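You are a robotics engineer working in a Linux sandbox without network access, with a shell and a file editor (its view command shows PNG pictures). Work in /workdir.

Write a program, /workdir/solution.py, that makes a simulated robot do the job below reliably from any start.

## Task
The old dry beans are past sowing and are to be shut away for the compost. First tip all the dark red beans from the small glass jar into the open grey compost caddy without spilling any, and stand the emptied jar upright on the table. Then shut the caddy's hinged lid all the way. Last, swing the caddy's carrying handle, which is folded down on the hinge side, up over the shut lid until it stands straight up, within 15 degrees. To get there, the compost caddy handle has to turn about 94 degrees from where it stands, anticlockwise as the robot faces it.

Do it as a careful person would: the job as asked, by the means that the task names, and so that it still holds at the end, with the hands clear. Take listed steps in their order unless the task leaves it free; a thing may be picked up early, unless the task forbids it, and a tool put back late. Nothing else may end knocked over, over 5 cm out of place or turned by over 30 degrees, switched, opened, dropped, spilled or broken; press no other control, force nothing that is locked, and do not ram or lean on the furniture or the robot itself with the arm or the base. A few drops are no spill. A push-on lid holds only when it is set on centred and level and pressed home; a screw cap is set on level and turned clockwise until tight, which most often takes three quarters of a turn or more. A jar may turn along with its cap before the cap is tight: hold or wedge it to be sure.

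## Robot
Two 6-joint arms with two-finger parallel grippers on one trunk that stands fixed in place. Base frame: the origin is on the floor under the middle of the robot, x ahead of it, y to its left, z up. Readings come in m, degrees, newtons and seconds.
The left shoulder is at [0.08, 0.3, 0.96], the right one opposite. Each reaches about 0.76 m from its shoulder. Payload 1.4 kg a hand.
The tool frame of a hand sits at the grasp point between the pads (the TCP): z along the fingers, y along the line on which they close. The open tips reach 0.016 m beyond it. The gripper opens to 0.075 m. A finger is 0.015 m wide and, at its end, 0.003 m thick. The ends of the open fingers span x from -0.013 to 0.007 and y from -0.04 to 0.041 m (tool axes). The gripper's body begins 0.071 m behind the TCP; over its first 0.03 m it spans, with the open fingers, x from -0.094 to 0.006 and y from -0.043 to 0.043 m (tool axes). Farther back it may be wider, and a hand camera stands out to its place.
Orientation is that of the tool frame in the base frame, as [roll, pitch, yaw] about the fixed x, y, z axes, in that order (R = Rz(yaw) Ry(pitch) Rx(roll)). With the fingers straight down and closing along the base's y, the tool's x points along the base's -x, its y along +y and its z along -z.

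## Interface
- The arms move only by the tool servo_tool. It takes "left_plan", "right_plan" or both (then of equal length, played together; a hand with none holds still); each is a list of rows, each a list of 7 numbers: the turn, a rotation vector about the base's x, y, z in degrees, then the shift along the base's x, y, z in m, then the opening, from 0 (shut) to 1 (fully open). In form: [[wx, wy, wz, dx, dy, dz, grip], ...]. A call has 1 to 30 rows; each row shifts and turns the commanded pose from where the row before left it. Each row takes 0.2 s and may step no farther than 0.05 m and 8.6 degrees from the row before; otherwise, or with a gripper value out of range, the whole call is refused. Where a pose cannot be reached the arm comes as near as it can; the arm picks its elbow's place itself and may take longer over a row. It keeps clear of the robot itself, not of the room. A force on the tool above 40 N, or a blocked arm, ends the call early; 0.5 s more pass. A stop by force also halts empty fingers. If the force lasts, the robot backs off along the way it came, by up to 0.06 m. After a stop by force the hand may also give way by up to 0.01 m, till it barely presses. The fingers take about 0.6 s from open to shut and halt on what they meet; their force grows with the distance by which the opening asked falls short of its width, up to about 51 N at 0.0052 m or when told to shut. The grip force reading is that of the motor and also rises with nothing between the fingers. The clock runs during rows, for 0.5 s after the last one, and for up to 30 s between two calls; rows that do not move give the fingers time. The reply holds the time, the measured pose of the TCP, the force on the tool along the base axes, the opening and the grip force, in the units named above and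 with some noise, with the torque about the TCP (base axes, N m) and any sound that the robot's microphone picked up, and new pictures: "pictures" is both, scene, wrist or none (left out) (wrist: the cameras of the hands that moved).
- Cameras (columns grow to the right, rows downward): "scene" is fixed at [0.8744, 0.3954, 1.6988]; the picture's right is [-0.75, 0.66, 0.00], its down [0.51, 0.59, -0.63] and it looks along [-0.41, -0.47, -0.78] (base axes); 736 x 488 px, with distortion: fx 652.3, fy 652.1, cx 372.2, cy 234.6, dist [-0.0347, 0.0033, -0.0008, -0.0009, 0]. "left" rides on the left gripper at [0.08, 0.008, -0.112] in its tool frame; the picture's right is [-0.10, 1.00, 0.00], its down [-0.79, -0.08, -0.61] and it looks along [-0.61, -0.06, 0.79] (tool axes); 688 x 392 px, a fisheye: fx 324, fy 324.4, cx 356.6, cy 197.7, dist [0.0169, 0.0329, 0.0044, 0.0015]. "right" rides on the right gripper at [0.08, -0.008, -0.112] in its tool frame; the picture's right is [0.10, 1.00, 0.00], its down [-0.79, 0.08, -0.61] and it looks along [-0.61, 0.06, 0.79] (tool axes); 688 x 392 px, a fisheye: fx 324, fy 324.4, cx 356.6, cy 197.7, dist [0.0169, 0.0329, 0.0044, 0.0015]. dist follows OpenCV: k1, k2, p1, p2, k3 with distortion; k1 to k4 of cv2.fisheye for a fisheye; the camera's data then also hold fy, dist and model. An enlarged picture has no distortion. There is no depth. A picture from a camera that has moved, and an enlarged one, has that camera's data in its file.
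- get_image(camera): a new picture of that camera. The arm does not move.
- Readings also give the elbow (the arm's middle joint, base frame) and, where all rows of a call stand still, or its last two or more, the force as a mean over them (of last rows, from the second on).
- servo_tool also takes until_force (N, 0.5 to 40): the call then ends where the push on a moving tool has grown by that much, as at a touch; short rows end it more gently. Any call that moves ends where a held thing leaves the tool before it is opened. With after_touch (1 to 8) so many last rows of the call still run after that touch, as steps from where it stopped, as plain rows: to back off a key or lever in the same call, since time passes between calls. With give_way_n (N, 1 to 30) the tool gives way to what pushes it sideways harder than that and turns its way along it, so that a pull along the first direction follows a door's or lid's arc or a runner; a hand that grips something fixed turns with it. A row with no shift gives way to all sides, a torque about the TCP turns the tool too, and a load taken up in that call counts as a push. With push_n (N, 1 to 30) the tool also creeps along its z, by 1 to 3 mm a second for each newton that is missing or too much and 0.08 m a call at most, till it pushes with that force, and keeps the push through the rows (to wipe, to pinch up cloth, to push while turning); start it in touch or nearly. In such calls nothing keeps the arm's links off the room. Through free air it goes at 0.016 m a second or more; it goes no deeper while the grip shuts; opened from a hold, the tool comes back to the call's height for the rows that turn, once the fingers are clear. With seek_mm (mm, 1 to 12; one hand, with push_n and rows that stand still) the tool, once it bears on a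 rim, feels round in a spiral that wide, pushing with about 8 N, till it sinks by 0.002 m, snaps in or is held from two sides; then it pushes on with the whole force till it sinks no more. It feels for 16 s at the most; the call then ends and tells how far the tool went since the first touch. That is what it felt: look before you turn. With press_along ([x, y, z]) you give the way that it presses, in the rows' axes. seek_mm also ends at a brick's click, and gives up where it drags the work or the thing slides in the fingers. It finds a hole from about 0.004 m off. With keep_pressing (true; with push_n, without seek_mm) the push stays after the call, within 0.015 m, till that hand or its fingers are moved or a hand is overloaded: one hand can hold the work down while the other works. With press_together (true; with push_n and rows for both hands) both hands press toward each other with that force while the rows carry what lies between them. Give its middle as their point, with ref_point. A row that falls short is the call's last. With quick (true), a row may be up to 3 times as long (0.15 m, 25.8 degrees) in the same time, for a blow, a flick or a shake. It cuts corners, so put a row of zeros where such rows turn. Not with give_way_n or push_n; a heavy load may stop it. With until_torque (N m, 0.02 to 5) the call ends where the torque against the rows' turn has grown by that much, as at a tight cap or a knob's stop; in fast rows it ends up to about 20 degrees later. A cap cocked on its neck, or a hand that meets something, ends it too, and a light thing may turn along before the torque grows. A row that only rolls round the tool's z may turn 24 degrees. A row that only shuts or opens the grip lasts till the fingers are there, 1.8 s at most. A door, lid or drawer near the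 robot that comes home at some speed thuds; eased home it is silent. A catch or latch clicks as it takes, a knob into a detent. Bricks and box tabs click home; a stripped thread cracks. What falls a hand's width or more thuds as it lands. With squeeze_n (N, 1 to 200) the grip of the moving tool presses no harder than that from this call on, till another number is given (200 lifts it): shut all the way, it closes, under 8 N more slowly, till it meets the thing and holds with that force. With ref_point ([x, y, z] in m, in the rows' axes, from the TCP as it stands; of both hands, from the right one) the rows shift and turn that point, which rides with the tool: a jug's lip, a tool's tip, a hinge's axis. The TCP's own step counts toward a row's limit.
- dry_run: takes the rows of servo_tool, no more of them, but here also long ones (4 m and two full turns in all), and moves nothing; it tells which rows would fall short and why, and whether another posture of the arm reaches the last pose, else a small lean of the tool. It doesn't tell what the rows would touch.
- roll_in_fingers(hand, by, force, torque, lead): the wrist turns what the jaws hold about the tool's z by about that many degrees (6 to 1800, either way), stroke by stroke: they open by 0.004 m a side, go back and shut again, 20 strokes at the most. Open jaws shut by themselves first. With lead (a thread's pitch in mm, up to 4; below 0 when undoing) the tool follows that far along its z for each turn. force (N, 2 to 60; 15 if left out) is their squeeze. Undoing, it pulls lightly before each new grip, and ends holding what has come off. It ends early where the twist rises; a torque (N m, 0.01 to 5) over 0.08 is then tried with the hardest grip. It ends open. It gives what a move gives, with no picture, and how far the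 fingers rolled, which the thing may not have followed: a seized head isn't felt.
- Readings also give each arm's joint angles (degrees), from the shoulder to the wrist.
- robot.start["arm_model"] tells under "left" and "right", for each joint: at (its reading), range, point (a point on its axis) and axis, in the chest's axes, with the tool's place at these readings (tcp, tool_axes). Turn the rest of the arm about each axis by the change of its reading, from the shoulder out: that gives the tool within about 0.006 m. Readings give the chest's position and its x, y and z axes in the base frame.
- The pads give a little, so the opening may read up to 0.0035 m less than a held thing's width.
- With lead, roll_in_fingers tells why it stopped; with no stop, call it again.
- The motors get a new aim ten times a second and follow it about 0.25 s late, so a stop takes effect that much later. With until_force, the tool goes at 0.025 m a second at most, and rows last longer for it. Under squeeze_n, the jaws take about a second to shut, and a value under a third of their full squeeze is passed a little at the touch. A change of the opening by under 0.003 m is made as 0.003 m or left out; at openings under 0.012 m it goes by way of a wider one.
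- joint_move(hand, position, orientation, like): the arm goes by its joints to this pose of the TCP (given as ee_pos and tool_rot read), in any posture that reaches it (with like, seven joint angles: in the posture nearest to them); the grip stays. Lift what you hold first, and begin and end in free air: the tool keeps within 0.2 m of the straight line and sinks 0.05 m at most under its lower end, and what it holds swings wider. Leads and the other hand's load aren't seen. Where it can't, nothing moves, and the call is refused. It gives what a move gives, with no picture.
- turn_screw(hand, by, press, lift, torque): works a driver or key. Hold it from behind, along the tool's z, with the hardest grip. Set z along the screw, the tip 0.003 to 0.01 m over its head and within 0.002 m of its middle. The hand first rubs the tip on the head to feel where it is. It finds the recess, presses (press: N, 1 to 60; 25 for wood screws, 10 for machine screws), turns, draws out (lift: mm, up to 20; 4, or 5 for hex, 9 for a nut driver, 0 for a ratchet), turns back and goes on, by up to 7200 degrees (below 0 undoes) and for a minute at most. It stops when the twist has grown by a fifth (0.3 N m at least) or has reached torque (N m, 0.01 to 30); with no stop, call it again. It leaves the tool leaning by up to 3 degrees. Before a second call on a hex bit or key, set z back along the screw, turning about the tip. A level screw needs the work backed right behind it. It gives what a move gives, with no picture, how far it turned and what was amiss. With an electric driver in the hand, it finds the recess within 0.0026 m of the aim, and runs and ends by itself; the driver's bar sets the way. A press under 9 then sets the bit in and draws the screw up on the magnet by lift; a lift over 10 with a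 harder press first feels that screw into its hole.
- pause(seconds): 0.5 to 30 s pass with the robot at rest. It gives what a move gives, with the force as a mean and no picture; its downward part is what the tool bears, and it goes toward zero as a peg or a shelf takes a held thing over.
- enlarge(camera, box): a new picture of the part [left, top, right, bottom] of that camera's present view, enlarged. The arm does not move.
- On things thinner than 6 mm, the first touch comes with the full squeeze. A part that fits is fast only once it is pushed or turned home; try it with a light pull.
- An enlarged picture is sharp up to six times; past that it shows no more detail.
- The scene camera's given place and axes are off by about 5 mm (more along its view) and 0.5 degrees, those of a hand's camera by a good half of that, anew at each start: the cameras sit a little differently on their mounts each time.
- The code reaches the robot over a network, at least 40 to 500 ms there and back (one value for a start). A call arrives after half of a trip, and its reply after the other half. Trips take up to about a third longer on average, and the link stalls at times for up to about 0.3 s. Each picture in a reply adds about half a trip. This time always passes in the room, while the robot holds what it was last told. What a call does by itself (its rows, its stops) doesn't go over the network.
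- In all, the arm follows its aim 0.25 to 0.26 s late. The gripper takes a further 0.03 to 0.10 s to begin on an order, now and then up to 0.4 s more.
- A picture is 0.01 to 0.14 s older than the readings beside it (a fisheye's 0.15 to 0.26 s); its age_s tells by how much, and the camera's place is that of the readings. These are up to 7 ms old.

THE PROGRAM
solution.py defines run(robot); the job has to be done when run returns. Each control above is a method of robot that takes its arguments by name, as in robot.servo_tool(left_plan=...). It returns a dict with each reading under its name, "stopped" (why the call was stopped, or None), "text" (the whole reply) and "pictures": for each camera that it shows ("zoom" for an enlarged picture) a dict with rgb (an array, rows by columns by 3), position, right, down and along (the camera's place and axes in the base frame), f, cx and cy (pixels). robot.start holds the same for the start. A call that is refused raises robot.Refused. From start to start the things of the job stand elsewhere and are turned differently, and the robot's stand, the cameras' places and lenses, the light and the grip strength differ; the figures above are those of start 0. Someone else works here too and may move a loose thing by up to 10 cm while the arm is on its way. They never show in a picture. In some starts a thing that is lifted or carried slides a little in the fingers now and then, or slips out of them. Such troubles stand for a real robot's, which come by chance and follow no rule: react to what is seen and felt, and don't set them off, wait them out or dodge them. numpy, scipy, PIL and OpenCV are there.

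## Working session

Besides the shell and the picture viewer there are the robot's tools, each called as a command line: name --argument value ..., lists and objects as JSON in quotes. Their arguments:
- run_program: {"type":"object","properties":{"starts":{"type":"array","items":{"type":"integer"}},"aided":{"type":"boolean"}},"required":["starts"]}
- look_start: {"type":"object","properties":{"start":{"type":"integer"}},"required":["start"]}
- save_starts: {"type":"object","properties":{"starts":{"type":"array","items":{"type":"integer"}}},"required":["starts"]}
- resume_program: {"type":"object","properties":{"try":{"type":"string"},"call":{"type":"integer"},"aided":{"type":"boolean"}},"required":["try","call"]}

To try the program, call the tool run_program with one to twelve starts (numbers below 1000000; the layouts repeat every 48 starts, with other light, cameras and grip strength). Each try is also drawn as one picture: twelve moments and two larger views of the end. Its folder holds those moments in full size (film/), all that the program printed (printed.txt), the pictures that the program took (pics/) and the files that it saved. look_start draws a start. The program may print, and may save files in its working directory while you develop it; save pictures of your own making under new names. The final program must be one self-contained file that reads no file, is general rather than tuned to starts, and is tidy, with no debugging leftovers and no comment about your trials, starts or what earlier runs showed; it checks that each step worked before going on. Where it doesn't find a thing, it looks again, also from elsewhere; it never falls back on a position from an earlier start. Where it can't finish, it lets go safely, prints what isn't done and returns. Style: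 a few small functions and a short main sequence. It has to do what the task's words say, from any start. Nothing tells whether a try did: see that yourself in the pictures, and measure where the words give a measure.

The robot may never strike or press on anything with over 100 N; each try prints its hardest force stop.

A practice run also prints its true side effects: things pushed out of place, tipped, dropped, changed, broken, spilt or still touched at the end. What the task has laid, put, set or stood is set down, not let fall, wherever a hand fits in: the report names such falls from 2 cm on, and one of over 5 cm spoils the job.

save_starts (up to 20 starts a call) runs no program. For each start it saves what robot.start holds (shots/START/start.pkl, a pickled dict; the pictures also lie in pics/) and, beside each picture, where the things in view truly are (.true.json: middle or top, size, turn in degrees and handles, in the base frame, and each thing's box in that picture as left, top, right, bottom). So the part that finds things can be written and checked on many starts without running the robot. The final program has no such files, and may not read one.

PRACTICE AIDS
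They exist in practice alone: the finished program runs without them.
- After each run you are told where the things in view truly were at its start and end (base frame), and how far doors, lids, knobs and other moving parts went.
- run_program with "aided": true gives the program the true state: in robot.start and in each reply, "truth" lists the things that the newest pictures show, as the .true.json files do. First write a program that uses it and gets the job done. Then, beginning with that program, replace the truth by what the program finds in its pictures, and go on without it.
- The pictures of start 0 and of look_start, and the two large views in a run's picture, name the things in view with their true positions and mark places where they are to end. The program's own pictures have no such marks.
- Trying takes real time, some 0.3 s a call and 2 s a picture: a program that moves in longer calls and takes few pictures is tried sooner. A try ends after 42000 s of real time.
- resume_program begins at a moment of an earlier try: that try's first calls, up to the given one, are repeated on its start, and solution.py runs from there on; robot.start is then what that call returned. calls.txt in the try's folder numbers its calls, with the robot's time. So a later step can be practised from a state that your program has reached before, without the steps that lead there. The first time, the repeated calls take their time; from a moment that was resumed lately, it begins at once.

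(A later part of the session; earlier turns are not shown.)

run_program --starts '[63,111,66,114,121,76,77,78,79,80,81,82]' --aided true

```text
start 63: the program ran to its end; ended at 321 s after 113 calls; force stops 0; side effects: none; picture: runs/028_start63/film.png
truly, at the start (base frame, m): jar of bean seeds middle [0.617, -0.208, 0.783], turned -80.0 degrees; compost caddy middle [0.533, 0.165, 0.834], turned -55.0 degrees; patio table top [0.682, 0.138, 0.74], turned -45.0 degrees; compost caddy lid middle [0.64, 0.239, 1.019], turned to 108.0 degrees (shut 0.0, open 108.0); compost caddy handle middle [0.61, 0.218, 0.893], turned to -94.0 degrees (shut -94.0, open 94.0); sponge middle [0.117, 0.421, 0.756]; watering can middle [0.297, 0.566, 0.846], turned 135.0 degrees; garden trowel middle [0.612, 0.393, 0.755], turned -37.0 degrees; leaf stalk middle [0.615, 0.575, 1.02], turned to -0.0 degrees (shut 0.0, open 60.0)
truly, at the end (base frame, m): jar of bean seeds middle [0.621, -0.21, 0.783], turned -86.0 degrees; compost caddy middle [0.533, 0.165, 0.834], turned -55.0 degrees; patio table top [0.682, 0.138, 0.74], turned -45.0 degrees; compost caddy lid middle [0.532, 0.165, 0.935], turned to -0.0 degrees (shut 0.0, open 108.0); compost caddy handle middle [0.61, 0.218, 0.893], turned to -94.0 degrees (shut -94.0, open 94.0); watering can middle [0.297, 0.566, 0.846], turned 135.0 degrees; sponge middle [0.117, 0.421, 0.756]; leaf stalk middle [0.615, 0.575, 1.02], turned to -0.0 degrees (shut 0.0, open 60.0)
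truly, parts that move: compost caddy lid turns from 0 (shut) to 108 (open) degrees: 108 at the start, -0 to 108 on the way, -0 at the end; compost caddy handle turns from -94 (shut) to 94 (open) degrees: -94 at the start, -94 to -94 on the way, -94 at the end; leaf stalk turns from 0 (shut) to 60 (open) degrees: -0 at the start, -0 to -0 on the way, -0 at the end; leaf stalk turns from 0 (shut) to 60 (open) degrees: -0 at the start, -0 to -0 on the way, -0 at the end; leaf stalk turns from 0 (shut) to 60 (open) degrees: -0 at the start, -0 to -0 on the way, -0 at the end; leaf stalk turns from 0 (shut) to 60 (open) degrees: 0 at the start, 0 to 0 on the way, 0 at the end; pail handle turns from 104 (shut) to 0 (open) degrees: 104 at the start, 104 to 104 on the way, 104 at the end; leaf stalk turns from 0 (shut) to 60 (open) degrees: -0 at the start, -0 to -0 on the way, -0 at the end
raise_handle: there is no clear way for the arm
raise_handle: there is no clear way for the arm
raise_handle: there is no clear way for the arm
raise_handle: there is no clear way for the arm
raise_handle: there is no clear way for the arm
raise_handle: there is no clear way for the arm
Not done: standing the handle straight up

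start 111: the program ran to its end; ended at 355 s after 117 calls; force stops 0; side effects: none; picture: runs/028_start111/film.png
truly, at the start (base frame, m): jar of bean seeds middle [0.617, -0.208, 0.783], turned -80.0 degrees; compost caddy middle [0.533, 0.165, 0.834], turned -55.0 degrees; patio table top [0.682, 0.138, 0.74], turned -45.0 degrees; compost caddy lid middle [0.64, 0.239, 1.019], turned to 108.0 degrees (shut 0.0, open 108.0); compost caddy handle middle [0.61, 0.218, 0.893], turned to -94.0 degrees (shut -94.0, open 94.0); sponge middle [0.117, 0.421, 0.756]; watering can middle [0.297, 0.566, 0.846], turned 135.0 degrees; garden trowel middle [0.612, 0.393, 0.755], turned -37.0 degrees; leaf stalk middle [0.615, 0.575, 1.02], turned to -0.0 degrees (shut 0.0, open 60.0)
truly, at the end (base frame, m): jar of bean seeds middle [0.616, -0.208, 0.783], turned -81.0 degrees; compost caddy middle [0.533, 0.165, 0.834], turned -55.0 degrees; patio table top [0.682, 0.138, 0.74], turned -45.0 degrees; compost caddy lid middle [0.532, 0.165, 0.935], turned to -0.0 degrees (shut 0.0, open 108.0); compost caddy handle middle [0.61, 0.218, 0.893], turned to -94.0 degrees (shut -94.0, open 94.0); watering can middle [0.297, 0.566, 0.846], turned 135.0 degrees; sponge middle [0.117, 0.421, 0.756]; leaf stalk middle [0.615, 0.575, 1.021], turned to 0.0 degrees (shut 0.0, open 60.0)
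truly, parts that move: compost caddy lid turns from 0 (shut) to 108 (open) degrees: 108 at the start, -0 to 108 on the way, -0 at the end; compost caddy handle turns from -94 (shut) to 94 (open) degrees: -94 at the start, -94 to -94 on the way, -94 at the end; leaf stalk turns from 0 (shut) to 60 (open) degrees: -0 at the start, -0 to -0 on the way, 0 at the end; leaf stalk turns from 0 (shut) to 60 (open) degrees: -0 at the start, -0 to -0 on the way, 0 at the end; leaf stalk turns from 0 (shut) to 60 (open) degrees: -0 at the start, -0 to -0 on the way, -0 at the end; leaf stalk turns from 0 (shut) to 60 (open) degrees: 0 at the start, 0 to 0 on the way, 0 at the end; pail handle turns from 104 (shut) to 0 (open) degrees: 104 at the start, 104 to 104 on the way, 104 at the end; leaf stalk turns from 0 (shut) to 60 (open) degrees: -0 at the start, -0 to -0 on the way, -0 at the end
raise_handle: there is no clear way for the arm
raise_handle: there is no clear way for the arm
raise_handle: there is no clear way for the arm
raise_handle: there is no clear way for the arm
raise_handle: there is no clear way for the arm
raise_handle: there is no clear way for the arm
Not done: standing the handle straight up

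start 66: the program ran to its end; ended at 121 s after 77 calls; force stops 1, the hardest at 40 N; side effects: none; picture: runs/028_start66/film.png
truly, at the start (base frame, m): jar of bean seeds middle [0.715, 0.002, 0.783], turned 41.0 degrees; compost caddy middle [0.508, 0.083, 0.834], turned -41.0 degrees; patio table top [0.753, 0.209, 0.74], turned -45.0 degrees; compost caddy lid middle [0.594, 0.18, 1.019], turned to 108.0 degrees (shut 0.0, open 108.0); compost caddy handle middle [0.57, 0.153, 0.893], turned to -94.0 degrees (shut -94.0, open 94.0); sponge middle [0.187, 0.491, 0.756]; watering can middle [0.368, 0.636, 0.846], turned 135.0 degrees; garden trowel middle [0.683, 0.464, 0.755], turned -37.0 degrees
truly, at the end (base frame, m): jar of bean seeds middle [0.665, -0.009, 0.783], turned 38.0 degrees; compost caddy middle [0.508, 0.083, 0.834], turned -41.0 degrees; patio table top [0.753, 0.209, 0.74], turned -45.0 degrees; compost caddy lid middle [0.594, 0.18, 1.019], turned to 108.0 degrees (shut 0.0, open 108.0); compost caddy handle middle [0.57, 0.153, 0.893], turned to -94.0 degrees (shut -94.0, open 94.0); sponge middle [0.187, 0.491, 0.756]; watering can middle [0.368, 0.636, 0.846], turned 135.0 degrees
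truly, parts that move: compost caddy lid turns from 0 (shut) to 108 (open) degrees: 108 at the start, 108 to 108 on the way, 108 at the end; compost caddy handle turns from -94 (shut) to 94 (open) degrees: -94 at the start, -94 to -94 on the way, -94 at the end
empty_jar: the right arm stopped in row 5 (right hand): the held thing left the tool; the commanded pose is no
empty_jar: neither arm reaches there
empty_jar: neither arm reaches there
empty_jar: neither arm reaches there
empty_jar: neither arm reaches there
empty_jar: neither arm reaches there
Not done: tipping all the beans into the caddy and standing the jar on the table; lowering the lid; pressing t
withdraw: the right arm stopped in row 4 (right hand): the force on the tool passed its limit at 40 N (the rea

start 114: the program ran to its end; ended at 202 s after 93 calls; force stops 10, the hardest at 40 N; side effects: seed jar tipped; seed jar is still touched; picture: runs/028_start114/film.png
truly, at the start (base frame, m): jar of bean seeds middle [0.715, 0.002, 0.783], turned 41.0 degrees; compost caddy middle [0.508, 0.083, 0.834], turned -41.0 degrees; patio table top [0.753, 0.209, 0.74], turned -45.0 degrees; compost caddy lid middle [0.594, 0.18, 1.019], turned to 108.0 degrees (shut 0.0, open 108.0); compost caddy handle middle [0.57, 0.153, 0.893], turned to -94.0 degrees (shut -94.0, open 94.0); sponge middle [0.187, 0.491, 0.756]; watering can middle [0.368, 0.636, 0.846], turned 135.0 degrees; garden trowel middle [0.683, 0.464, 0.755], turned -37.0 degrees
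truly, at the end (base frame, m): jar of bean seeds middle [0.524, 0.038, 0.984], turned -12.0 degrees; compost caddy middle [0.508, 0.083, 0.834], turned -41.0 degrees; patio table top [0.753, 0.209, 0.74], turned -45.0 degrees; compost caddy lid middle [0.594, 0.18, 1.019], turned to 108.0 degrees (shut 0.0, open 108.0); compost caddy handle middle [0.57, 0.153, 0.893], turned to -94.0 degrees (shut -94.0, open 94.0); sponge middle [0.187, 0.491, 0.756]; watering can middle [0.368, 0.636, 0.846], turned 135.0 degrees
truly, parts that move: compost caddy lid turns from 0 (shut) to 108 (open) degrees: 108 at the start, 108 to 108 on the way, 108 at the end; compost caddy handle turns from -94 (shut) to 94 (open) degrees: -94 at the start, -94 to -94 on the way, -94 at the end
empty_jar: the jar doesn't stand where the hand expects it
empty_jar: the right arm stopped in row 2 (right hand): the force on the tool passed its limit at 40 N (the re
empty_jar: the right arm stopped in row 14 (right hand): the force on the tool passed its limit at 40 N (the r
empty_jar: the right arm stopped in row 15 (right hand): the force on the tool passed its limit at 40 N (the r
empty_jar: the right arm fell short of a pose
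empty_jar: the right arm stopped in row 2 (right hand): the force on the tool passed its limit at 40 N (the re
Not done: tipping all the beans into the caddy and standing the jar on the table; lowering the lid; pressing t
withdraw: the right arm stopped in row 13 (right hand): the force on the tool passed its limit at 40 N (the re
withdraw: the right arm stopped in row 10 (right hand): the force on the tool passed its limit at 40 N (the re
withdraw: the right arm stopped in row 9 (right hand): the force on the tool passed its limit at 40 N (the rea
withdraw: the right arm stopped in row 9 (right hand): the force on the tool passed its limit at 40 N (the rea
withdraw: the right arm stopped in row 9 (right hand): the force on the tool passed its limit at 40 N (the rea
withdraw: the right arm stopped in row 9 (right hand): the force on the tool passed its limit at 40 N (the rea

start 121: the program ran to its end; ended at 129 s after 57 calls; force stops 0; side effects: none; picture: runs/028_start121/film.png
truly, at the start (base frame, m): jar of bean seeds middle [0.605, -0.033, 0.783], turned -177.0 degrees; compost caddy middle [0.402, 0.169, 0.834], turned -14.0 degrees; patio table top [0.647, 0.173, 0.74], turned -45.0 degrees; compost caddy lid middle [0.434, 0.295, 1.019], turned to 108.0 degrees (shut 0.0, open 108.0); compost caddy handle middle [0.425, 0.26, 0.893], turned to -94.0 degrees (shut -94.0, open 94.0); garden trowel middle [0.577, 0.428, 0.755], turned -37.0 degrees; watering can middle [0.262, 0.601, 0.846], turned 135.0 degrees; leaf stalk middle [0.579, 0.61, 1.02], turned to -0.0 degrees (shut 0.0, open 60.0); elephant ear plant middle [0.707, 0.523, 0.898], turned -45.0 degrees; grey clay pot middle [0.707, 0.524, 0.812], turned -45.0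 degrees; elephant ear bulb middle [0.373, 0.788, 0.789], turned 115.0 degrees
truly, at the end (base frame, m): jar of bean seeds middle [0.604, -0.032, 0.783], turned -179.0 degrees; compost caddy middle [0.402, 0.169, 0.834], turned -14.0 degrees; patio table top [0.647, 0.173, 0.74], turned -45.0 degrees; compost caddy lid middle [0.434, 0.295, 1.019], turned to 108.0 degrees (shut 0.0, open 108.0); compost caddy handle middle [0.425, 0.26, 0.893], turned to -94.0 degrees (shut -94.0, open 94.0); watering can middle [0.262, 0.601, 0.846], turned 135.0 degrees; leaf stalk middle [0.579, 0.61, 1.02], turned to -0.0 degrees (shut 0.0, open 60.0)
truly, parts that move: compost caddy lid turns from 0 (shut) to 108 (open) degrees: 108 at the start, 108 to 108 on the way, 108 at the end; compost caddy handle turns from -94 (shut) to 94 (open) degrees: -94 at the start, -94 to -94 on the way, -94 at the end; leaf stalk turns from 0 (shut) to 60 (open) degrees: -0 at the start, -0 to -0 on the way, -0 at the end; leaf stalk turns from 0 (shut) to 60 (open) degrees: -0 at the start, -0 to -0 on the way, -0 at the end; leaf stalk turns from 0 (shut) to 60 (open) degrees: -0 at the start, -0 to -0 on the way, -0 at the end
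empty_jar: there are beans left in the jar
empty_jar: neither arm reaches there
empty_jar: neither arm reaches there
empty_jar: neither arm reaches there
empty_jar: neither arm reaches there
empty_jar: neither arm reaches there
Not done: tipping all the beans into the caddy and standing the jar on the table; lowering the lid; pressing t

start 76: the program ran to its end; ended at 224 s after 91 calls; force stops 0; side effects: none; picture: runs/028_start76/film.png
truly, at the start (base frame, m): jar of bean seeds middle [0.664, -0.152, 0.783], turned 171.0 degrees; compost caddy middle [0.488, -0.02, 0.834], turned -107.0 degrees; compost caddy lid middle [0.613, -0.059, 1.019], turned to 108.0 degrees (shut 0.0, open 108.0); compost caddy handle middle [0.578, -0.048, 0.893], turned to -94.0 degrees (shut -94.0, open 94.0); garden trowel middle [0.612, 0.393, 0.755], turned -37.0 degrees; watering can middle [0.297, 0.566, 0.846], turned 135.0 degrees; leaf stalk middle [0.615, 0.575, 1.02], turned to -0.0 degrees (shut 0.0, open 60.0); elephant ear plant middle [0.743, 0.488, 0.898], turned -45.0 degrees; grey clay pot middle [0.742, 0.488, 0.812], turned -45.0 degrees
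truly, at the end (base frame, m): jar of bean seeds middle [0.657, -0.154, 0.783], turned 176.0 degrees; compost caddy middle [0.488, -0.02, 0.834], turned -107.0 degrees; compost caddy lid middle [0.487, -0.02, 0.935], turned to -0.0 degrees (shut 0.0, open 108.0); compost caddy handle middle [0.491, -0.022, 0.994], turned to -1.9 degrees (shut -94.0, open 94.0); watering can middle [0.297, 0.566, 0.846], turned 135.0 degrees; leaf stalk middle [0.615, 0.575, 1.02], turned to -0.0 degrees (shut 0.0, open 60.0)
truly, parts that move: compost caddy lid turns from 0 (shut) to 108 (open) degrees: 108 at the start, -0 to 108 on the way, -0 at the end; compost caddy handle turns from -94 (shut) to 94 (open) degrees: -94 at the start, -94 to -1.9 on the way, -1.9 at the end; leaf stalk turns from 0 (shut) to 60 (open) degrees: -0 at the start, -0 to -0 on the way, -0 at the end

start 77: the program ran to its end; ended at 296 s after 127 calls; force stops 0; side effects: none; picture: runs/028_start77/film.png
truly, at the start (base frame, m): jar of bean seeds middle [0.769, -0.043, 0.783], turned 29.0 degrees; compost caddy middle [0.579, 0.087, 0.834], turned -53.0 degrees; patio table top [0.682, 0.209, 0.74], turned -45.0 degrees; compost caddy lid middle [0.683, 0.165, 1.019], turned to 108.0 degrees (shut 0.0, open 108.0); compost caddy handle middle [0.654, 0.143, 0.893], turned to -94.0 degrees (shut -94.0, open 94.0); garden trowel middle [0.612, 0.464, 0.755], turned -37.0 degrees; sponge middle [0.117, 0.491, 0.756]; watering can middle [0.297, 0.636, 0.846], turned 135.0 degrees; leaf stalk middle [0.615, 0.646, 1.02], turned to -0.0 degrees (shut 0.0, open 60.0); elephant ear plant middle [0.743, 0.558, 0.898], turned -45.0 degrees; grey clay pot middle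 [0.742, 0.559, 0.812], turned -45.0 degrees
truly, at the end (base frame, m): jar of bean seeds middle [0.694, -0.06, 0.783], turned 22.0 degrees; compost caddy middle [0.58, 0.085, 0.834], turned -54.0 degrees; patio table top [0.682, 0.209, 0.74], turned -45.0 degrees; compost caddy lid middle [0.579, 0.084, 0.935], turned to -0.0 degrees (shut 0.0, open 108.0); compost caddy handle middle [0.584, 0.087, 0.994], turned to -2.6 degrees (shut -94.0, open 94.0); watering can middle [0.297, 0.636, 0.846], turned 135.0 degrees; sponge middle [0.117, 0.491, 0.756]; leaf stalk middle [0.615, 0.646, 1.02], turned to -0.0 degrees (shut 0.0, open 60.0)
truly, parts that move: compost caddy lid turns from 0 (shut) to 108 (open) degrees: 108 at the start, -0 to 108 on the way, -0 at the end; compost caddy handle turns from -94 (shut) to 94 (open) degrees: -94 at the start, -94 to -2.6 on the way, -2.6 at the end; leaf stalk turns from 0 (shut) to 60 (open) degrees: -0 at the start, -0 to -0 on the way, -0 at the end; leaf stalk turns from 0 (shut) to 60 (open) degrees: -0 at the start, -0 to -0 on the way, -0 at the end; leaf stalk turns from 0 (shut) to 60 (open) degrees: -0 at the start, -0 to -0 on the way, -0 at the end; leaf stalk turns from 0 (shut) to 60 (open) degrees: 0 at the start, 0 to 0 on the way, 0 at the end; pail handle turns from 104 (shut) to 0 (open) degrees: 104 at the start, 104 to 104 on the way, 104 at the end; leaf stalk turns from 0 (shut) to 60 (open) degrees: -0 at the start, -0 to -0 on the way, -0 at the end

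start 78: the program ran to its end; ended at 251 s after 96 calls; force stops 0; side effects: none; picture: runs/028_start78/film.png
truly, at the start (base frame, m): jar of bean seeds middle [0.691, -0.211, 0.783], turned -98.0 degrees; compost caddy middle [0.586, 0.103, 0.834], turned 135.0 degrees; patio table top [0.682, 0.138, 0.74], turned -45.0 degrees; compost caddy lid middle [0.494, 0.01, 1.019], turned to 108.0 degrees (shut 0.0, open 108.0); compost caddy handle middle [0.52, 0.037, 0.893], turned to -94.0 degrees (shut -94.0, open 94.0); garden trowel middle [0.612, 0.393, 0.755], turned -37.0 degrees; watering can middle [0.297, 0.566, 0.846], turned 135.0 degrees; sponge middle [0.117, 0.421, 0.756]; leaf stalk middle [0.615, 0.575, 1.02], turned to -0.0 degrees (shut 0.0, open 60.0); elephant ear plant middle [0.743, 0.488, 0.898], turned -45.0 degrees; grey clay pot middle [0.742, 0.488, 0.812], turned -45.0 degrees
truly, at the end (base frame, m): jar of bean seeds middle [0.687, -0.211, 0.783], turned -95.0 degrees; compost caddy middle [0.588, 0.103, 0.834], turned 135.0 degrees; patio table top [0.682, 0.138, 0.74], turned -45.0 degrees; compost caddy lid middle [0.589, 0.103, 0.935], turned to -0.0 degrees (shut 0.0, open 108.0); compost caddy handle middle [0.586, 0.101, 0.994], turned to -1.8 degrees (shut -94.0, open 94.0); watering can middle [0.297, 0.566, 0.846], turned 135.0 degrees; sponge middle [0.117, 0.421, 0.756]
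truly, parts that move: compost caddy lid turns from 0 (shut) to 108 (open) degrees: 108 at the start, -0 to 108 on the way, -0 at the end; compost caddy handle turns from -94 (shut) to 94 (open) degrees: -94 at the start, -94 to -1.8 on the way, -1.8 at the end; leaf stalk turns from 0 (shut) to 60 (open) degrees: -0 at the start, -0 to -0 on the way, -0 at the end; leaf stalk turns from 0 (shut) to 60 (open) degrees: -0 at the start, -0 to -0 on the way, -0 at the end; leaf stalk turns from 0 (shut) to 60 (open) degrees: -0 at the start, -0 to -0 on the way, -0 at the end; leaf stalk turns from 0 (shut) to 60 (open) degrees: 0 at the start, 0 to 0 on the way, 0 at the end

start 79: the program ran to its end; ended at 387 s after 133 calls; force stops 0; side effects: none; picture: runs/028_start79/film.png
truly, at the start (base frame, m): jar of bean seeds middle [0.708, -0.094, 0.783], turned 35.0 degrees; compost caddy middle [0.44, 0.059, 0.834], turned -113.0 degrees; patio table top [0.647, 0.173, 0.74], turned -45.0 degrees; compost caddy lid middle [0.56, 0.009, 1.019], turned to 108.0 degrees (shut 0.0, open 108.0); compost caddy handle middle [0.526, 0.023, 0.893], turned to -94.0 degrees (shut -94.0, open 94.0); garden trowel middle [0.577, 0.428, 0.755], turned -37.0 degrees; watering can middle [0.262, 0.601, 0.846], turned 135.0 degrees; sponge middle [0.081, 0.456, 0.756]; leaf stalk middle [0.579, 0.61, 1.02], turned to -0.0 degrees (shut 0.0, open 60.0); elephant ear plant middle [0.707, 0.523, 0.898], turned -45.0 degrees; grey clay pot middle [0.707, 0.524, 0.812], turned -45.0 degrees
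truly, at the end (base frame, m): jar of bean seeds middle [0.713, -0.094, 0.783], turned 31.0 degrees; compost caddy middle [0.44, 0.059, 0.834], turned -113.0 degrees; patio table top [0.647, 0.173, 0.74], turned -45.0 degrees; compost caddy lid middle [0.439, 0.06, 0.935], turned to -0.0 degrees (shut 0.0, open 108.0); compost caddy handle middle [0.526, 0.023, 0.893], turned to -94.0 degrees (shut -94.0, open 94.0); watering can middle [0.262, 0.601, 0.846], turned 135.0 degrees; leaf stalk middle [0.579, 0.61, 1.02], turned to -0.0 degrees (shut 0.0, open 60.0); sponge middle [0.081, 0.456, 0.756]
truly, parts that move: compost caddy lid turns from 0 (shut) to 108 (open) degrees: 108 at the start, -0 to 108 on the way, -0 at the end; compost caddy handle turns from -94 (shut) to 94 (open) degrees: -94 at the start, -94 to -94 on the way, -94 at the end; leaf stalk turns from 0 (shut) to 60 (open) degrees: -0 at the start, -0 to -0 on the way, -0 at the end
raise_handle: the caddy doesn't stand where the hand expects it
raise_handle: the caddy doesn't stand where the hand expects it
raise_handle: the caddy doesn't stand where the hand expects it
raise_handle: the caddy doesn't stand where the hand expects it
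raise_handle: the caddy doesn't stand where the hand expects it
raise_handle: the caddy doesn't stand where the hand expects it
Not done: standing the handle straight up

start 80: the program ran to its end; ended at 265 s after 99 calls; force stops 0; side effects: none; picture: runs/028_start80/film.png
truly, at the start (base frame, m): jar of bean seeds middle [0.657, -0.105, 0.783], turned 100.0 degrees; compost caddy middle [0.612, 0.125, 0.834], turned 45.0 degrees; patio table top [0.83, 0.065, 0.74], turned -90.0 degrees; compost caddy lid middle [0.522, 0.216, 1.02], turned to 106.9 degrees (shut 0.0, open 108.0); compost caddy handle middle [0.546, 0.192, 0.893], turned to -94.0 degrees (shut -94.0, open 94.0); green mixing tub middle [0.66, -0.5, 0.776], turned -90.0 degrees
truly, at the end (base frame, m): jar of bean seeds middle [0.662, -0.108, 0.783], turned 92.0 degrees; compost caddy middle [0.612, 0.125, 0.834], turned 45.0 degrees; patio table top [0.83, 0.065, 0.74], turned -90.0 degrees; compost caddy lid middle [0.613, 0.124, 0.935], turned to -0.0 degrees (shut 0.0, open 108.0); compost caddy handle middle [0.612, 0.125, 0.994], turned to 0.1 degrees (shut -94.0, open 94.0)
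truly, parts that move: compost caddy lid turns from 0 (shut) to 108 (open) degrees: 106.9 at the start, -0 to 108 on the way, -0 at the end; compost caddy handle turns from -94 (shut) to 94 (open) degrees: -94 at the start, -94 to 0.1 on the way, 0.1 at the end
press_lid: the left arm stopped in row 5 (left hand): the arm was blocked (hand on something outside); the com

start 81: the program ran to its end; ended at 243 s after 98 calls; force stops 0; side effects: none; picture: runs/028_start81/film.png
truly, at the start (base frame, m): jar of bean seeds middle [0.771, -0.177, 0.783], turned 18.0 degrees; compost caddy middle [0.437, 0.164, 0.834], turned -148.0 degrees; patio table top [0.718, 0.173, 0.74], turned -45.0 degrees; compost caddy lid middle [0.507, 0.054, 1.019], turned to 108.0 degrees (shut 0.0, open 108.0); compost caddy handle middle [0.487, 0.085, 0.893], turned to -94.0 degrees (shut -94.0, open 94.0); sponge middle [0.152, 0.456, 0.756]; watering can middle [0.332, 0.601, 0.846], turned 135.0 degrees; garden trowel middle [0.647, 0.428, 0.755], turned -37.0 degrees
truly, at the end (base frame, m): jar of bean seeds middle [0.769, -0.174, 0.783], turned 10.0 degrees; compost caddy middle [0.44, 0.173, 0.834], turned -147.0 degrees; patio table top [0.718, 0.173, 0.74], turned -45.0 degrees; compost caddy lid middle [0.44, 0.174, 0.935], turned to -0.0 degrees (shut 0.0, open 108.0); compost caddy handle middle [0.441, 0.172, 0.994], turned to -1.0 degrees (shut -94.0, open 94.0); watering can middle [0.332, 0.601, 0.846], turned 135.0 degrees; sponge middle [0.152, 0.456, 0.756]
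truly, parts that move: compost caddy lid turns from 0 (shut) to 108 (open) degrees: 108 at the start, -0 to 108 on the way, -0 at the end; compost caddy handle turns from -94 (shut) to 94 (open) degrees: -94 at the start, -94 to -1 on the way, -1 at the end

start 82: the program ran to its end; ended at 62 s after 16 calls; force stops 0; side effects: none; picture: runs/028_start82/film.png
truly, at the start (base frame, m): jar of bean seeds middle [0.804, -0.152, 0.783], turned 52.0 degrees; compost caddy middle [0.483, -0.003, 0.834], turned -147.0 degrees; patio table top [0.682, 0.138, 0.74], turned -45.0 degrees; compost caddy lid middle [0.555, -0.112, 1.019], turned to 108.0 degrees (shut 0.0, open 108.0); compost caddy handle middle [0.534, -0.082, 0.893], turned to -94.0 degrees (shut -94.0, open 94.0); garden trowel middle [0.612, 0.393, 0.755], turned -37.0 degrees; watering can middle [0.297, 0.566, 0.846], turned 135.0 degrees; sponge middle [0.117, 0.421, 0.756]; leaf stalk middle [0.615, 0.575, 1.02], turned to -0.0 degrees (shut 0.0, open 60.0); elephant ear plant middle [0.743, 0.488, 0.898], turned -45.0 degrees; grey clay pot middle [0.742, 0.488, 0.812], turned -45.0 degrees
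truly, at the end (base frame, m): jar of bean seeds middle [0.804, -0.152, 0.783], turned 52.0 degrees; compost caddy middle [0.483, -0.003, 0.834], turned -147.0 degrees; patio table top [0.682, 0.138, 0.74], turned -45.0 degrees; compost caddy lid middle [0.555, -0.112, 1.019], turned to 108.0 degrees (shut 0.0, open 108.0); compost caddy handle middle [0.534, -0.082, 0.893], turned to -94.0 degrees (shut -94.0, open 94.0); watering can middle [0.297, 0.566, 0.846], turned 135.0 degrees; sponge middle [0.117, 0.421, 0.756]; leaf stalk middle [0.615, 0.575, 1.02], turned to -0.0 degrees (shut 0.0, open 60.0)
truly, parts that move: compost caddy lid turns from 0 (shut) to 108 (open) degrees: 108 at the start, 108 to 108 on the way, 108 at the end; compost caddy handle turns from -94 (shut) to 94 (open) degrees: -94 at the start, -94 to -94 on the way, -94 at the end; leaf stalk turns from 0 (shut) to 60 (open) degrees: -0 at the start, -0 to -0 on the way, -0 at the end
empty_jar: there is no clear way for the arm
empty_jar: there is no clear way for the arm
empty_jar: there is no clear way for the arm
empty_jar: there is no clear way for the arm
empty_jar: there is no clear way for the arm
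empty_jar: there is no clear way for the arm
Not done: tipping all the beans into the caddy and standing the jar on the table; lowering the lid; pressing t
```

```bash
cd /workdir/dev; wc -l src/*.py; cat src/a_base.py
```

```text
  242 src/a_base.py
  239 src/b_vision.py
  240 src/c_plan.py
  504 src/d_motion.py
 1225 total
"""Tip the beans into the compost caddy, shut its lid and stand its handle up."""
from itertools import product

import cv2
import numpy as np
from scipy.spatial.transform import Rotation

X, Y, UP = np.eye(3)
rad = np.radians
RNG = np.random.default_rng(0)

# The things of the job (m). The caddy's frame stands on the table, with x toward the lid's hinge.
TABLE = 0.74
JAR_R, JAR_H = 0.033, 0.085
RIM, HINGE, PIVOT = 0.188, (0.095, 0, 0.189), (0, 0, 0.16)
HANDLE_R, HANDLE_W, HANDLE_BEND, STRAP = 0.127, 0.113, 0.015, (0.0075, 0.0027)
LID_OPEN, HANDLE_DOWN = rad(108), rad(-94)
FULL_JAR, EMPTY_JAR = 2.2, 1.2
POUR_FROM, POUR_TO = rad(66), rad(123)

# The arms. A posture is (base yaw, shoulder, elbow, wrist pitch, wrist yaw, roll).
BASE = {"left": np.array([0.06, 0.3, 0.96]), "right": np.array([0.06, -0.3, 0.96])}
PARK = {"left": rad([45, -60, 130, 25, 0, 0]), "right": rad([-45, -60, 130, 25, 0, 0])}
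LOOKOUTS = rad([[0, 80, 70, 0, 0], [5, 80, 85, 0, 0]])
OFFSET, UPPER, FORE, LINK, CRANK = 0.02, 0.264, 0.2522, 0.074, rad(13.76)
TCP = np.array([0.044, 0, 0.1663])
LOW, HIGH = rad([-140, -88, 26, -88, -88, -118]), rad([140, 118, 165, 88, 88, 118])
REACH, FOLD, EASY_REACH = 0.5123, rad(178), 0.69
STIFFNESS = np.array([80, 80, 80, 10, 10, 10])
OPEN, WIDE, FORK = 0.075, 0.037, 0.024
PAD = np.array([[-13, 0, 16], [7, 0, 16], [-30, 0, -25], [5, 0, -25]]) / 1e3
CAMERA, GAZE = np.array([0.08, 0, -0.112]), np.array([-0.42, 0, 0.9075])


class Hitch(Exception):
    """A step didn't work, and may be tried again; the message says what was seen or felt."""


# ---------------------------------------------------------------- poses (4 x 4, any number at once)

def dot(a, b):
    return (a * b).sum(-1)


def unit(v):
    return v / (np.linalg.norm(v, axis=-1, keepdims=True) + 1e-12)


def frame(position=(0, 0, 0), axes=np.eye(3)):
    position, axes = np.asarray(position, float), np.asarray(axes, float)
    pose = np.zeros(np.broadcast_shapes(position.shape[:-1], axes.shape[:-2]) + (4, 4))
    pose[..., :3, :3], pose[..., :3, 3], pose[..., 3, 3] = axes, position, 1
    return pose


def shift(x=0, y=0, z=0):
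    return frame(np.stack(np.broadcast_arrays(x, y, z), -1))


def turn(axis, angle):
    angle = np.asarray(angle, float)[..., None, None]
    k = np.cross(np.eye(3), axis)
    return frame(axes=np.eye(3) + np.sin(angle) * k + (1 - np.cos(angle)) * (k @ k))


def inverse(pose):
    axes = np.swapaxes(pose[..., :3, :3], -1, -2)
    return frame(-(axes @ pose[..., :3, 3:])[..., 0], axes)


def place(pose, points):
    return points @ np.swapaxes(pose[..., :3, :3], -1, -2) + pose[..., None, :3, 3]


def apart(a, b):
    return np.linalg.norm((a - b)[..., :3, 3], axis=-1)


def row(a, b):
    """The turn (degrees) and shift that lead from pose a to pose b."""
    return np.r_[Rotation.from_matrix(b[:3, :3] @ a[:3, :3].T).as_rotvec(degrees=True), (b - a)[:3, 3]]


def resample(path, at):
    return np.stack([np.interp(at, np.arange(len(path)), column) for column in np.transpose(path)], -1)


LEVEL = frame(axes=np.array([-UP, Y, X]).T)


def search(cost, low, high, chains=4, rounds=40, seeds=400, brood=32):
    """The cheapest point of a box and its cost, by an evolution strategy; cost rates many points at once."""
    low, span, n = np.array(low, float), np.subtract(high, low), len(low)

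    def rate(points):
        return cost(low + span * points.reshape(-1, n)).reshape(points.shape[:-1])

    pool = RNG.random((chains, seeds, n))
    pool[0, 0] = 0.5
    mean = pool[np.arange(chains), rate(pool).argmin(1)]
    spread = np.tile(0.01 * np.eye(n), (chains, 1, 1))
    for _ in range(rounds):
        steps = RNG.normal(size=(chains, brood, n)) @ np.linalg.cholesky(spread).swapaxes(1, 2)
        trial = np.clip(mean[:, None] + steps, 0, 1)
        trial[:, 0] = mean
        elite = np.take_along_axis(trial, rate(trial).argsort(1)[:, :brood // 4, None], 1)
        moves = elite - mean[:, None]
        spread = 0.75 * spread + moves.swapaxes(1, 2) @ moves / brood + 1e-9 * np.eye(n)
        mean = elite.mean(1)
    costs = rate(mean)
    return low + span * mean[costs.argmin()], costs.min()


# ---------------------------------------------------------------- the arm's model

def chain(hand, q):
    """The frames of upper arm, forearm, wrist and tool in posture q."""
    upper = frame(BASE[hand]) @ turn(UP, q[..., 0]) @ shift(OFFSET) @ turn(Y, q[..., 1])
    fore = upper @ shift(z=UPPER) @ turn(Y, q[..., 2] - CRANK)
    wrist = fore @ shift(z=FORE) @ turn(Y, q[..., 3] + CRANK) @ shift(z=LINK)
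    return upper, fore, wrist, wrist @ turn(X, -q[..., 4]) @ turn(UP, q[..., 5]) @ frame(TCP)


def tool_at(hand, q):
    return chain(hand, q)[-1]


def solve(hand, pose):
    """The posture for a tool pose, and how much reach is left there."""
    x, z = pose[..., :3, 0], pose[..., :3, 2]
    wrist = pose[..., :3, 3] - pose[..., :3, :3] @ TCP - BASE[hand]
    out = unit(wrist * [1, 1, 0])
    pitch = np.arctan2(-z[..., 2], dot(z, out)) + np.pi / 2
    under = np.cos(pitch)[..., None] * out - np.sin(pitch)[..., None] * UP
    r, h = dot(wrist, out) - OFFSET - LINK * np.sin(pitch), wrist[..., 2] - LINK * np.cos(pitch)
    span = np.clip(np.hypot(r, h), 0.05, REACH)
    bend = np.arccos((span**2 - UPPER**2 - FORE**2) / (2 * UPPER * FORE))
    lean = np.arctan2(r, h) - np.arctan2(FORE * np.sin(bend), UPPER + FORE * np.cos(bend))
    q = [np.arctan2(wrist[..., 1], wrist[..., 0]), lean, bend + CRANK, pitch - lean - bend - CRANK,
         np.arcsin(np.clip(dot(z, np.cross(UP, out)), -1, 1)), np.arctan2(dot(x, np.cross(z, under)), dot(x, under))]
    return np.stack(q, -1), REACH - np.hypot(r, h)


def posture(hand, pose):
    return solve(hand, pose)[0]


def levers(hand, q):
    """How far the tool moves for each radian of each joint."""
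    at = tool_at(hand, q[..., None, :] + 1e-4 * np.eye(7, 6))[..., :3, 3]
    return (at[..., :6, :] - at[..., 6:, :]) / 1e-4


def joint_room(q):
    """How far the arm is from a joint's end, from folding its hand onto itself and from having its wrist over its base."""
    lean = np.cumsum(q[..., 1:4], -1) - [0, CRANK, 0]
    out = OFFSET + np.sin(lean) @ [UPPER, FORE, LINK]
    return np.min([(q - LOW).min(-1), (HIGH - q).min(-1), FOLD - q[..., 2] - q[..., 3], 4 * (out - 0.055)], 0)


# Balls (x, y, z, radius) that fill each part in its own frame.
FINGER = np.array([[0, 1, 10, 5], [-8, 2, 4, 5], [1, 3, -4, 6], [-14, 4, -8, 7], [-2, 6, -18, 8], [-22, 7, -22, 9],
                   [-6, 10, -36, 12], [-34, 11, -38, 13], [-10, 15, -58, 18], [-44, 15, -58, 18], [-78, 16, -64, 18]]) / 1e3
PALM = np.array([[x, y, -83, 17] for x in (-8, -44, -80) for y in (-32, 0, 32)] + [[-44, 0, z, 33] for z in (-112, -145, -178)]
                + [[-82, 0, -110, 20], [5, 0, -128, 14], [30, 0, -128, 14], [55, 0, -128, 14], [88, 0, -123, 19]]) / 1e3
WRIST = np.array([[-64, 0, 0, 42], [-10, 0, -72, 48], [-50, 0, -60, 36]]) / 1e3
FOREARM = np.array([[0, 0, 0, 48], [-25, 0, 50, 42], [-22, 0, 100, 38], [-15, 0, 150, 38], [-8, 0, 200, 38]]) / 1e3
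UPPERARM = np.array([[0, 0, z, 42] for z in (150, 210)]) / 1e3
TIPS = 16


def hand_balls(width, jar=None):
    """The balls of the hand, the fingertips' first, and of a jar held at that pose in the tool frame."""
    fingers = np.stack([(FINGER + [0, width / 2, 0, 0]) * [1, side, 1, 1] for side in (1, -1)], 1).reshape(-1, 4)
    held = [] if jar is None else [np.c_[place(jar, np.outer([0.015, 0.07], UP)), [0.036, 0.036]]]
    return np.vstack([fingers, PALM, *held])


def arm_balls(hand, q, shape):
    parts = [UPPERARM, FOREARM, WRIST, shape][::-1]
    centres = [place(pose, part[:, :3]) for pose, part in zip(chain(hand, q)[::-1], parts)]
    return np.concatenate(centres, -2).astype(np.float32), np.vstack(parts)[:, 3].astype(np.float32)


# ---------------------------------------------------------------- the room's model

def slab(pose, half, corner=0.0):
    """A solid: a box about a pose, its upright edges rounded."""
    return inverse(pose).astype(np.float32), np.float32(half), np.float32(corner)


def distance(points, solid):
    to_local, half, corner = solid
    d = np.abs(place(to_local, points)) - half
    a, b, up = d[..., 0] + corner, d[..., 1] + corner, d[..., 2]
    flat = np.hypot(np.maximum(a, 0), np.maximum(b, 0)) + np.minimum(np.maximum(a, b), 0) - corner
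    return np.hypot(np.maximum(flat, 0), np.maximum(up, 0)) + np.minimum(np.maximum(flat, up), 0)


def standing(x, y, yaw=0):
    return shift(x, y, TABLE) @ turn(UP, yaw)


def lid_frame(caddy, angle):
    return caddy @ frame(HINGE) @ turn(Y, angle)


def handle_frame(caddy, angle):
    return caddy @ frame(PIVOT) @ turn(Y, -angle)


def strap(u):
    """A frame on the handle's strap, u along it from the middle, in the handle's frame; z points inward."""
    straight, sign = HANDLE_W - HANDLE_BEND, np.sign(u)
    bend = np.clip((np.abs(u) - straight) / HANDLE_BEND, 0, np.pi / 2)
    rest = np.maximum(np.abs(u) - straight - HANDLE_BEND * np.pi / 2, 0)
    return (shift(0, np.clip(u, -straight, straight), HANDLE_R - HANDLE_BEND) @ turn(X, -sign * bend)
            @ shift(0, sign * rest, HANDLE_BEND) @ turn(X, np.pi))


def body_solids(caddy):
    return [slab(caddy @ shift(z=RIM / 2), (0.095, 0.108, RIM / 2), 0.032)]


def lid_solids(caddy, angle, thick=0.014):
    return [slab(lid_frame(caddy, angle) @ shift(-0.098, 0, 0.013 - thick / 2), (0.098, 0.108, thick / 2), 0.032)]


def handle_solids(caddy, angle):
    return [slab(handle_frame(caddy, angle) @ shift(z=HANDLE_R / 2), (STRAP[0], HANDLE_W + STRAP[1], HANDLE_R / 2 + STRAP[1]))]


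def jar_solids(jar):
    return [slab(jar @ shift(z=JAR_H / 2), (JAR_R, JAR_R, JAR_H / 2), JAR_R)]


def table_top(height=TABLE):
    return slab(shift(z=height - 0.5), (3, 3, 0.5))


TRUNK = [slab(shift(0.02, 0, 0.84), (0.135, 0.44, 0.065)), slab(shift(z=1.4), (0.06, 0.06, 0.5), 0.06)]
PLANTS = slab(shift(0.6, 0.92, 0.5), (1, 0.5, 0.47))
```

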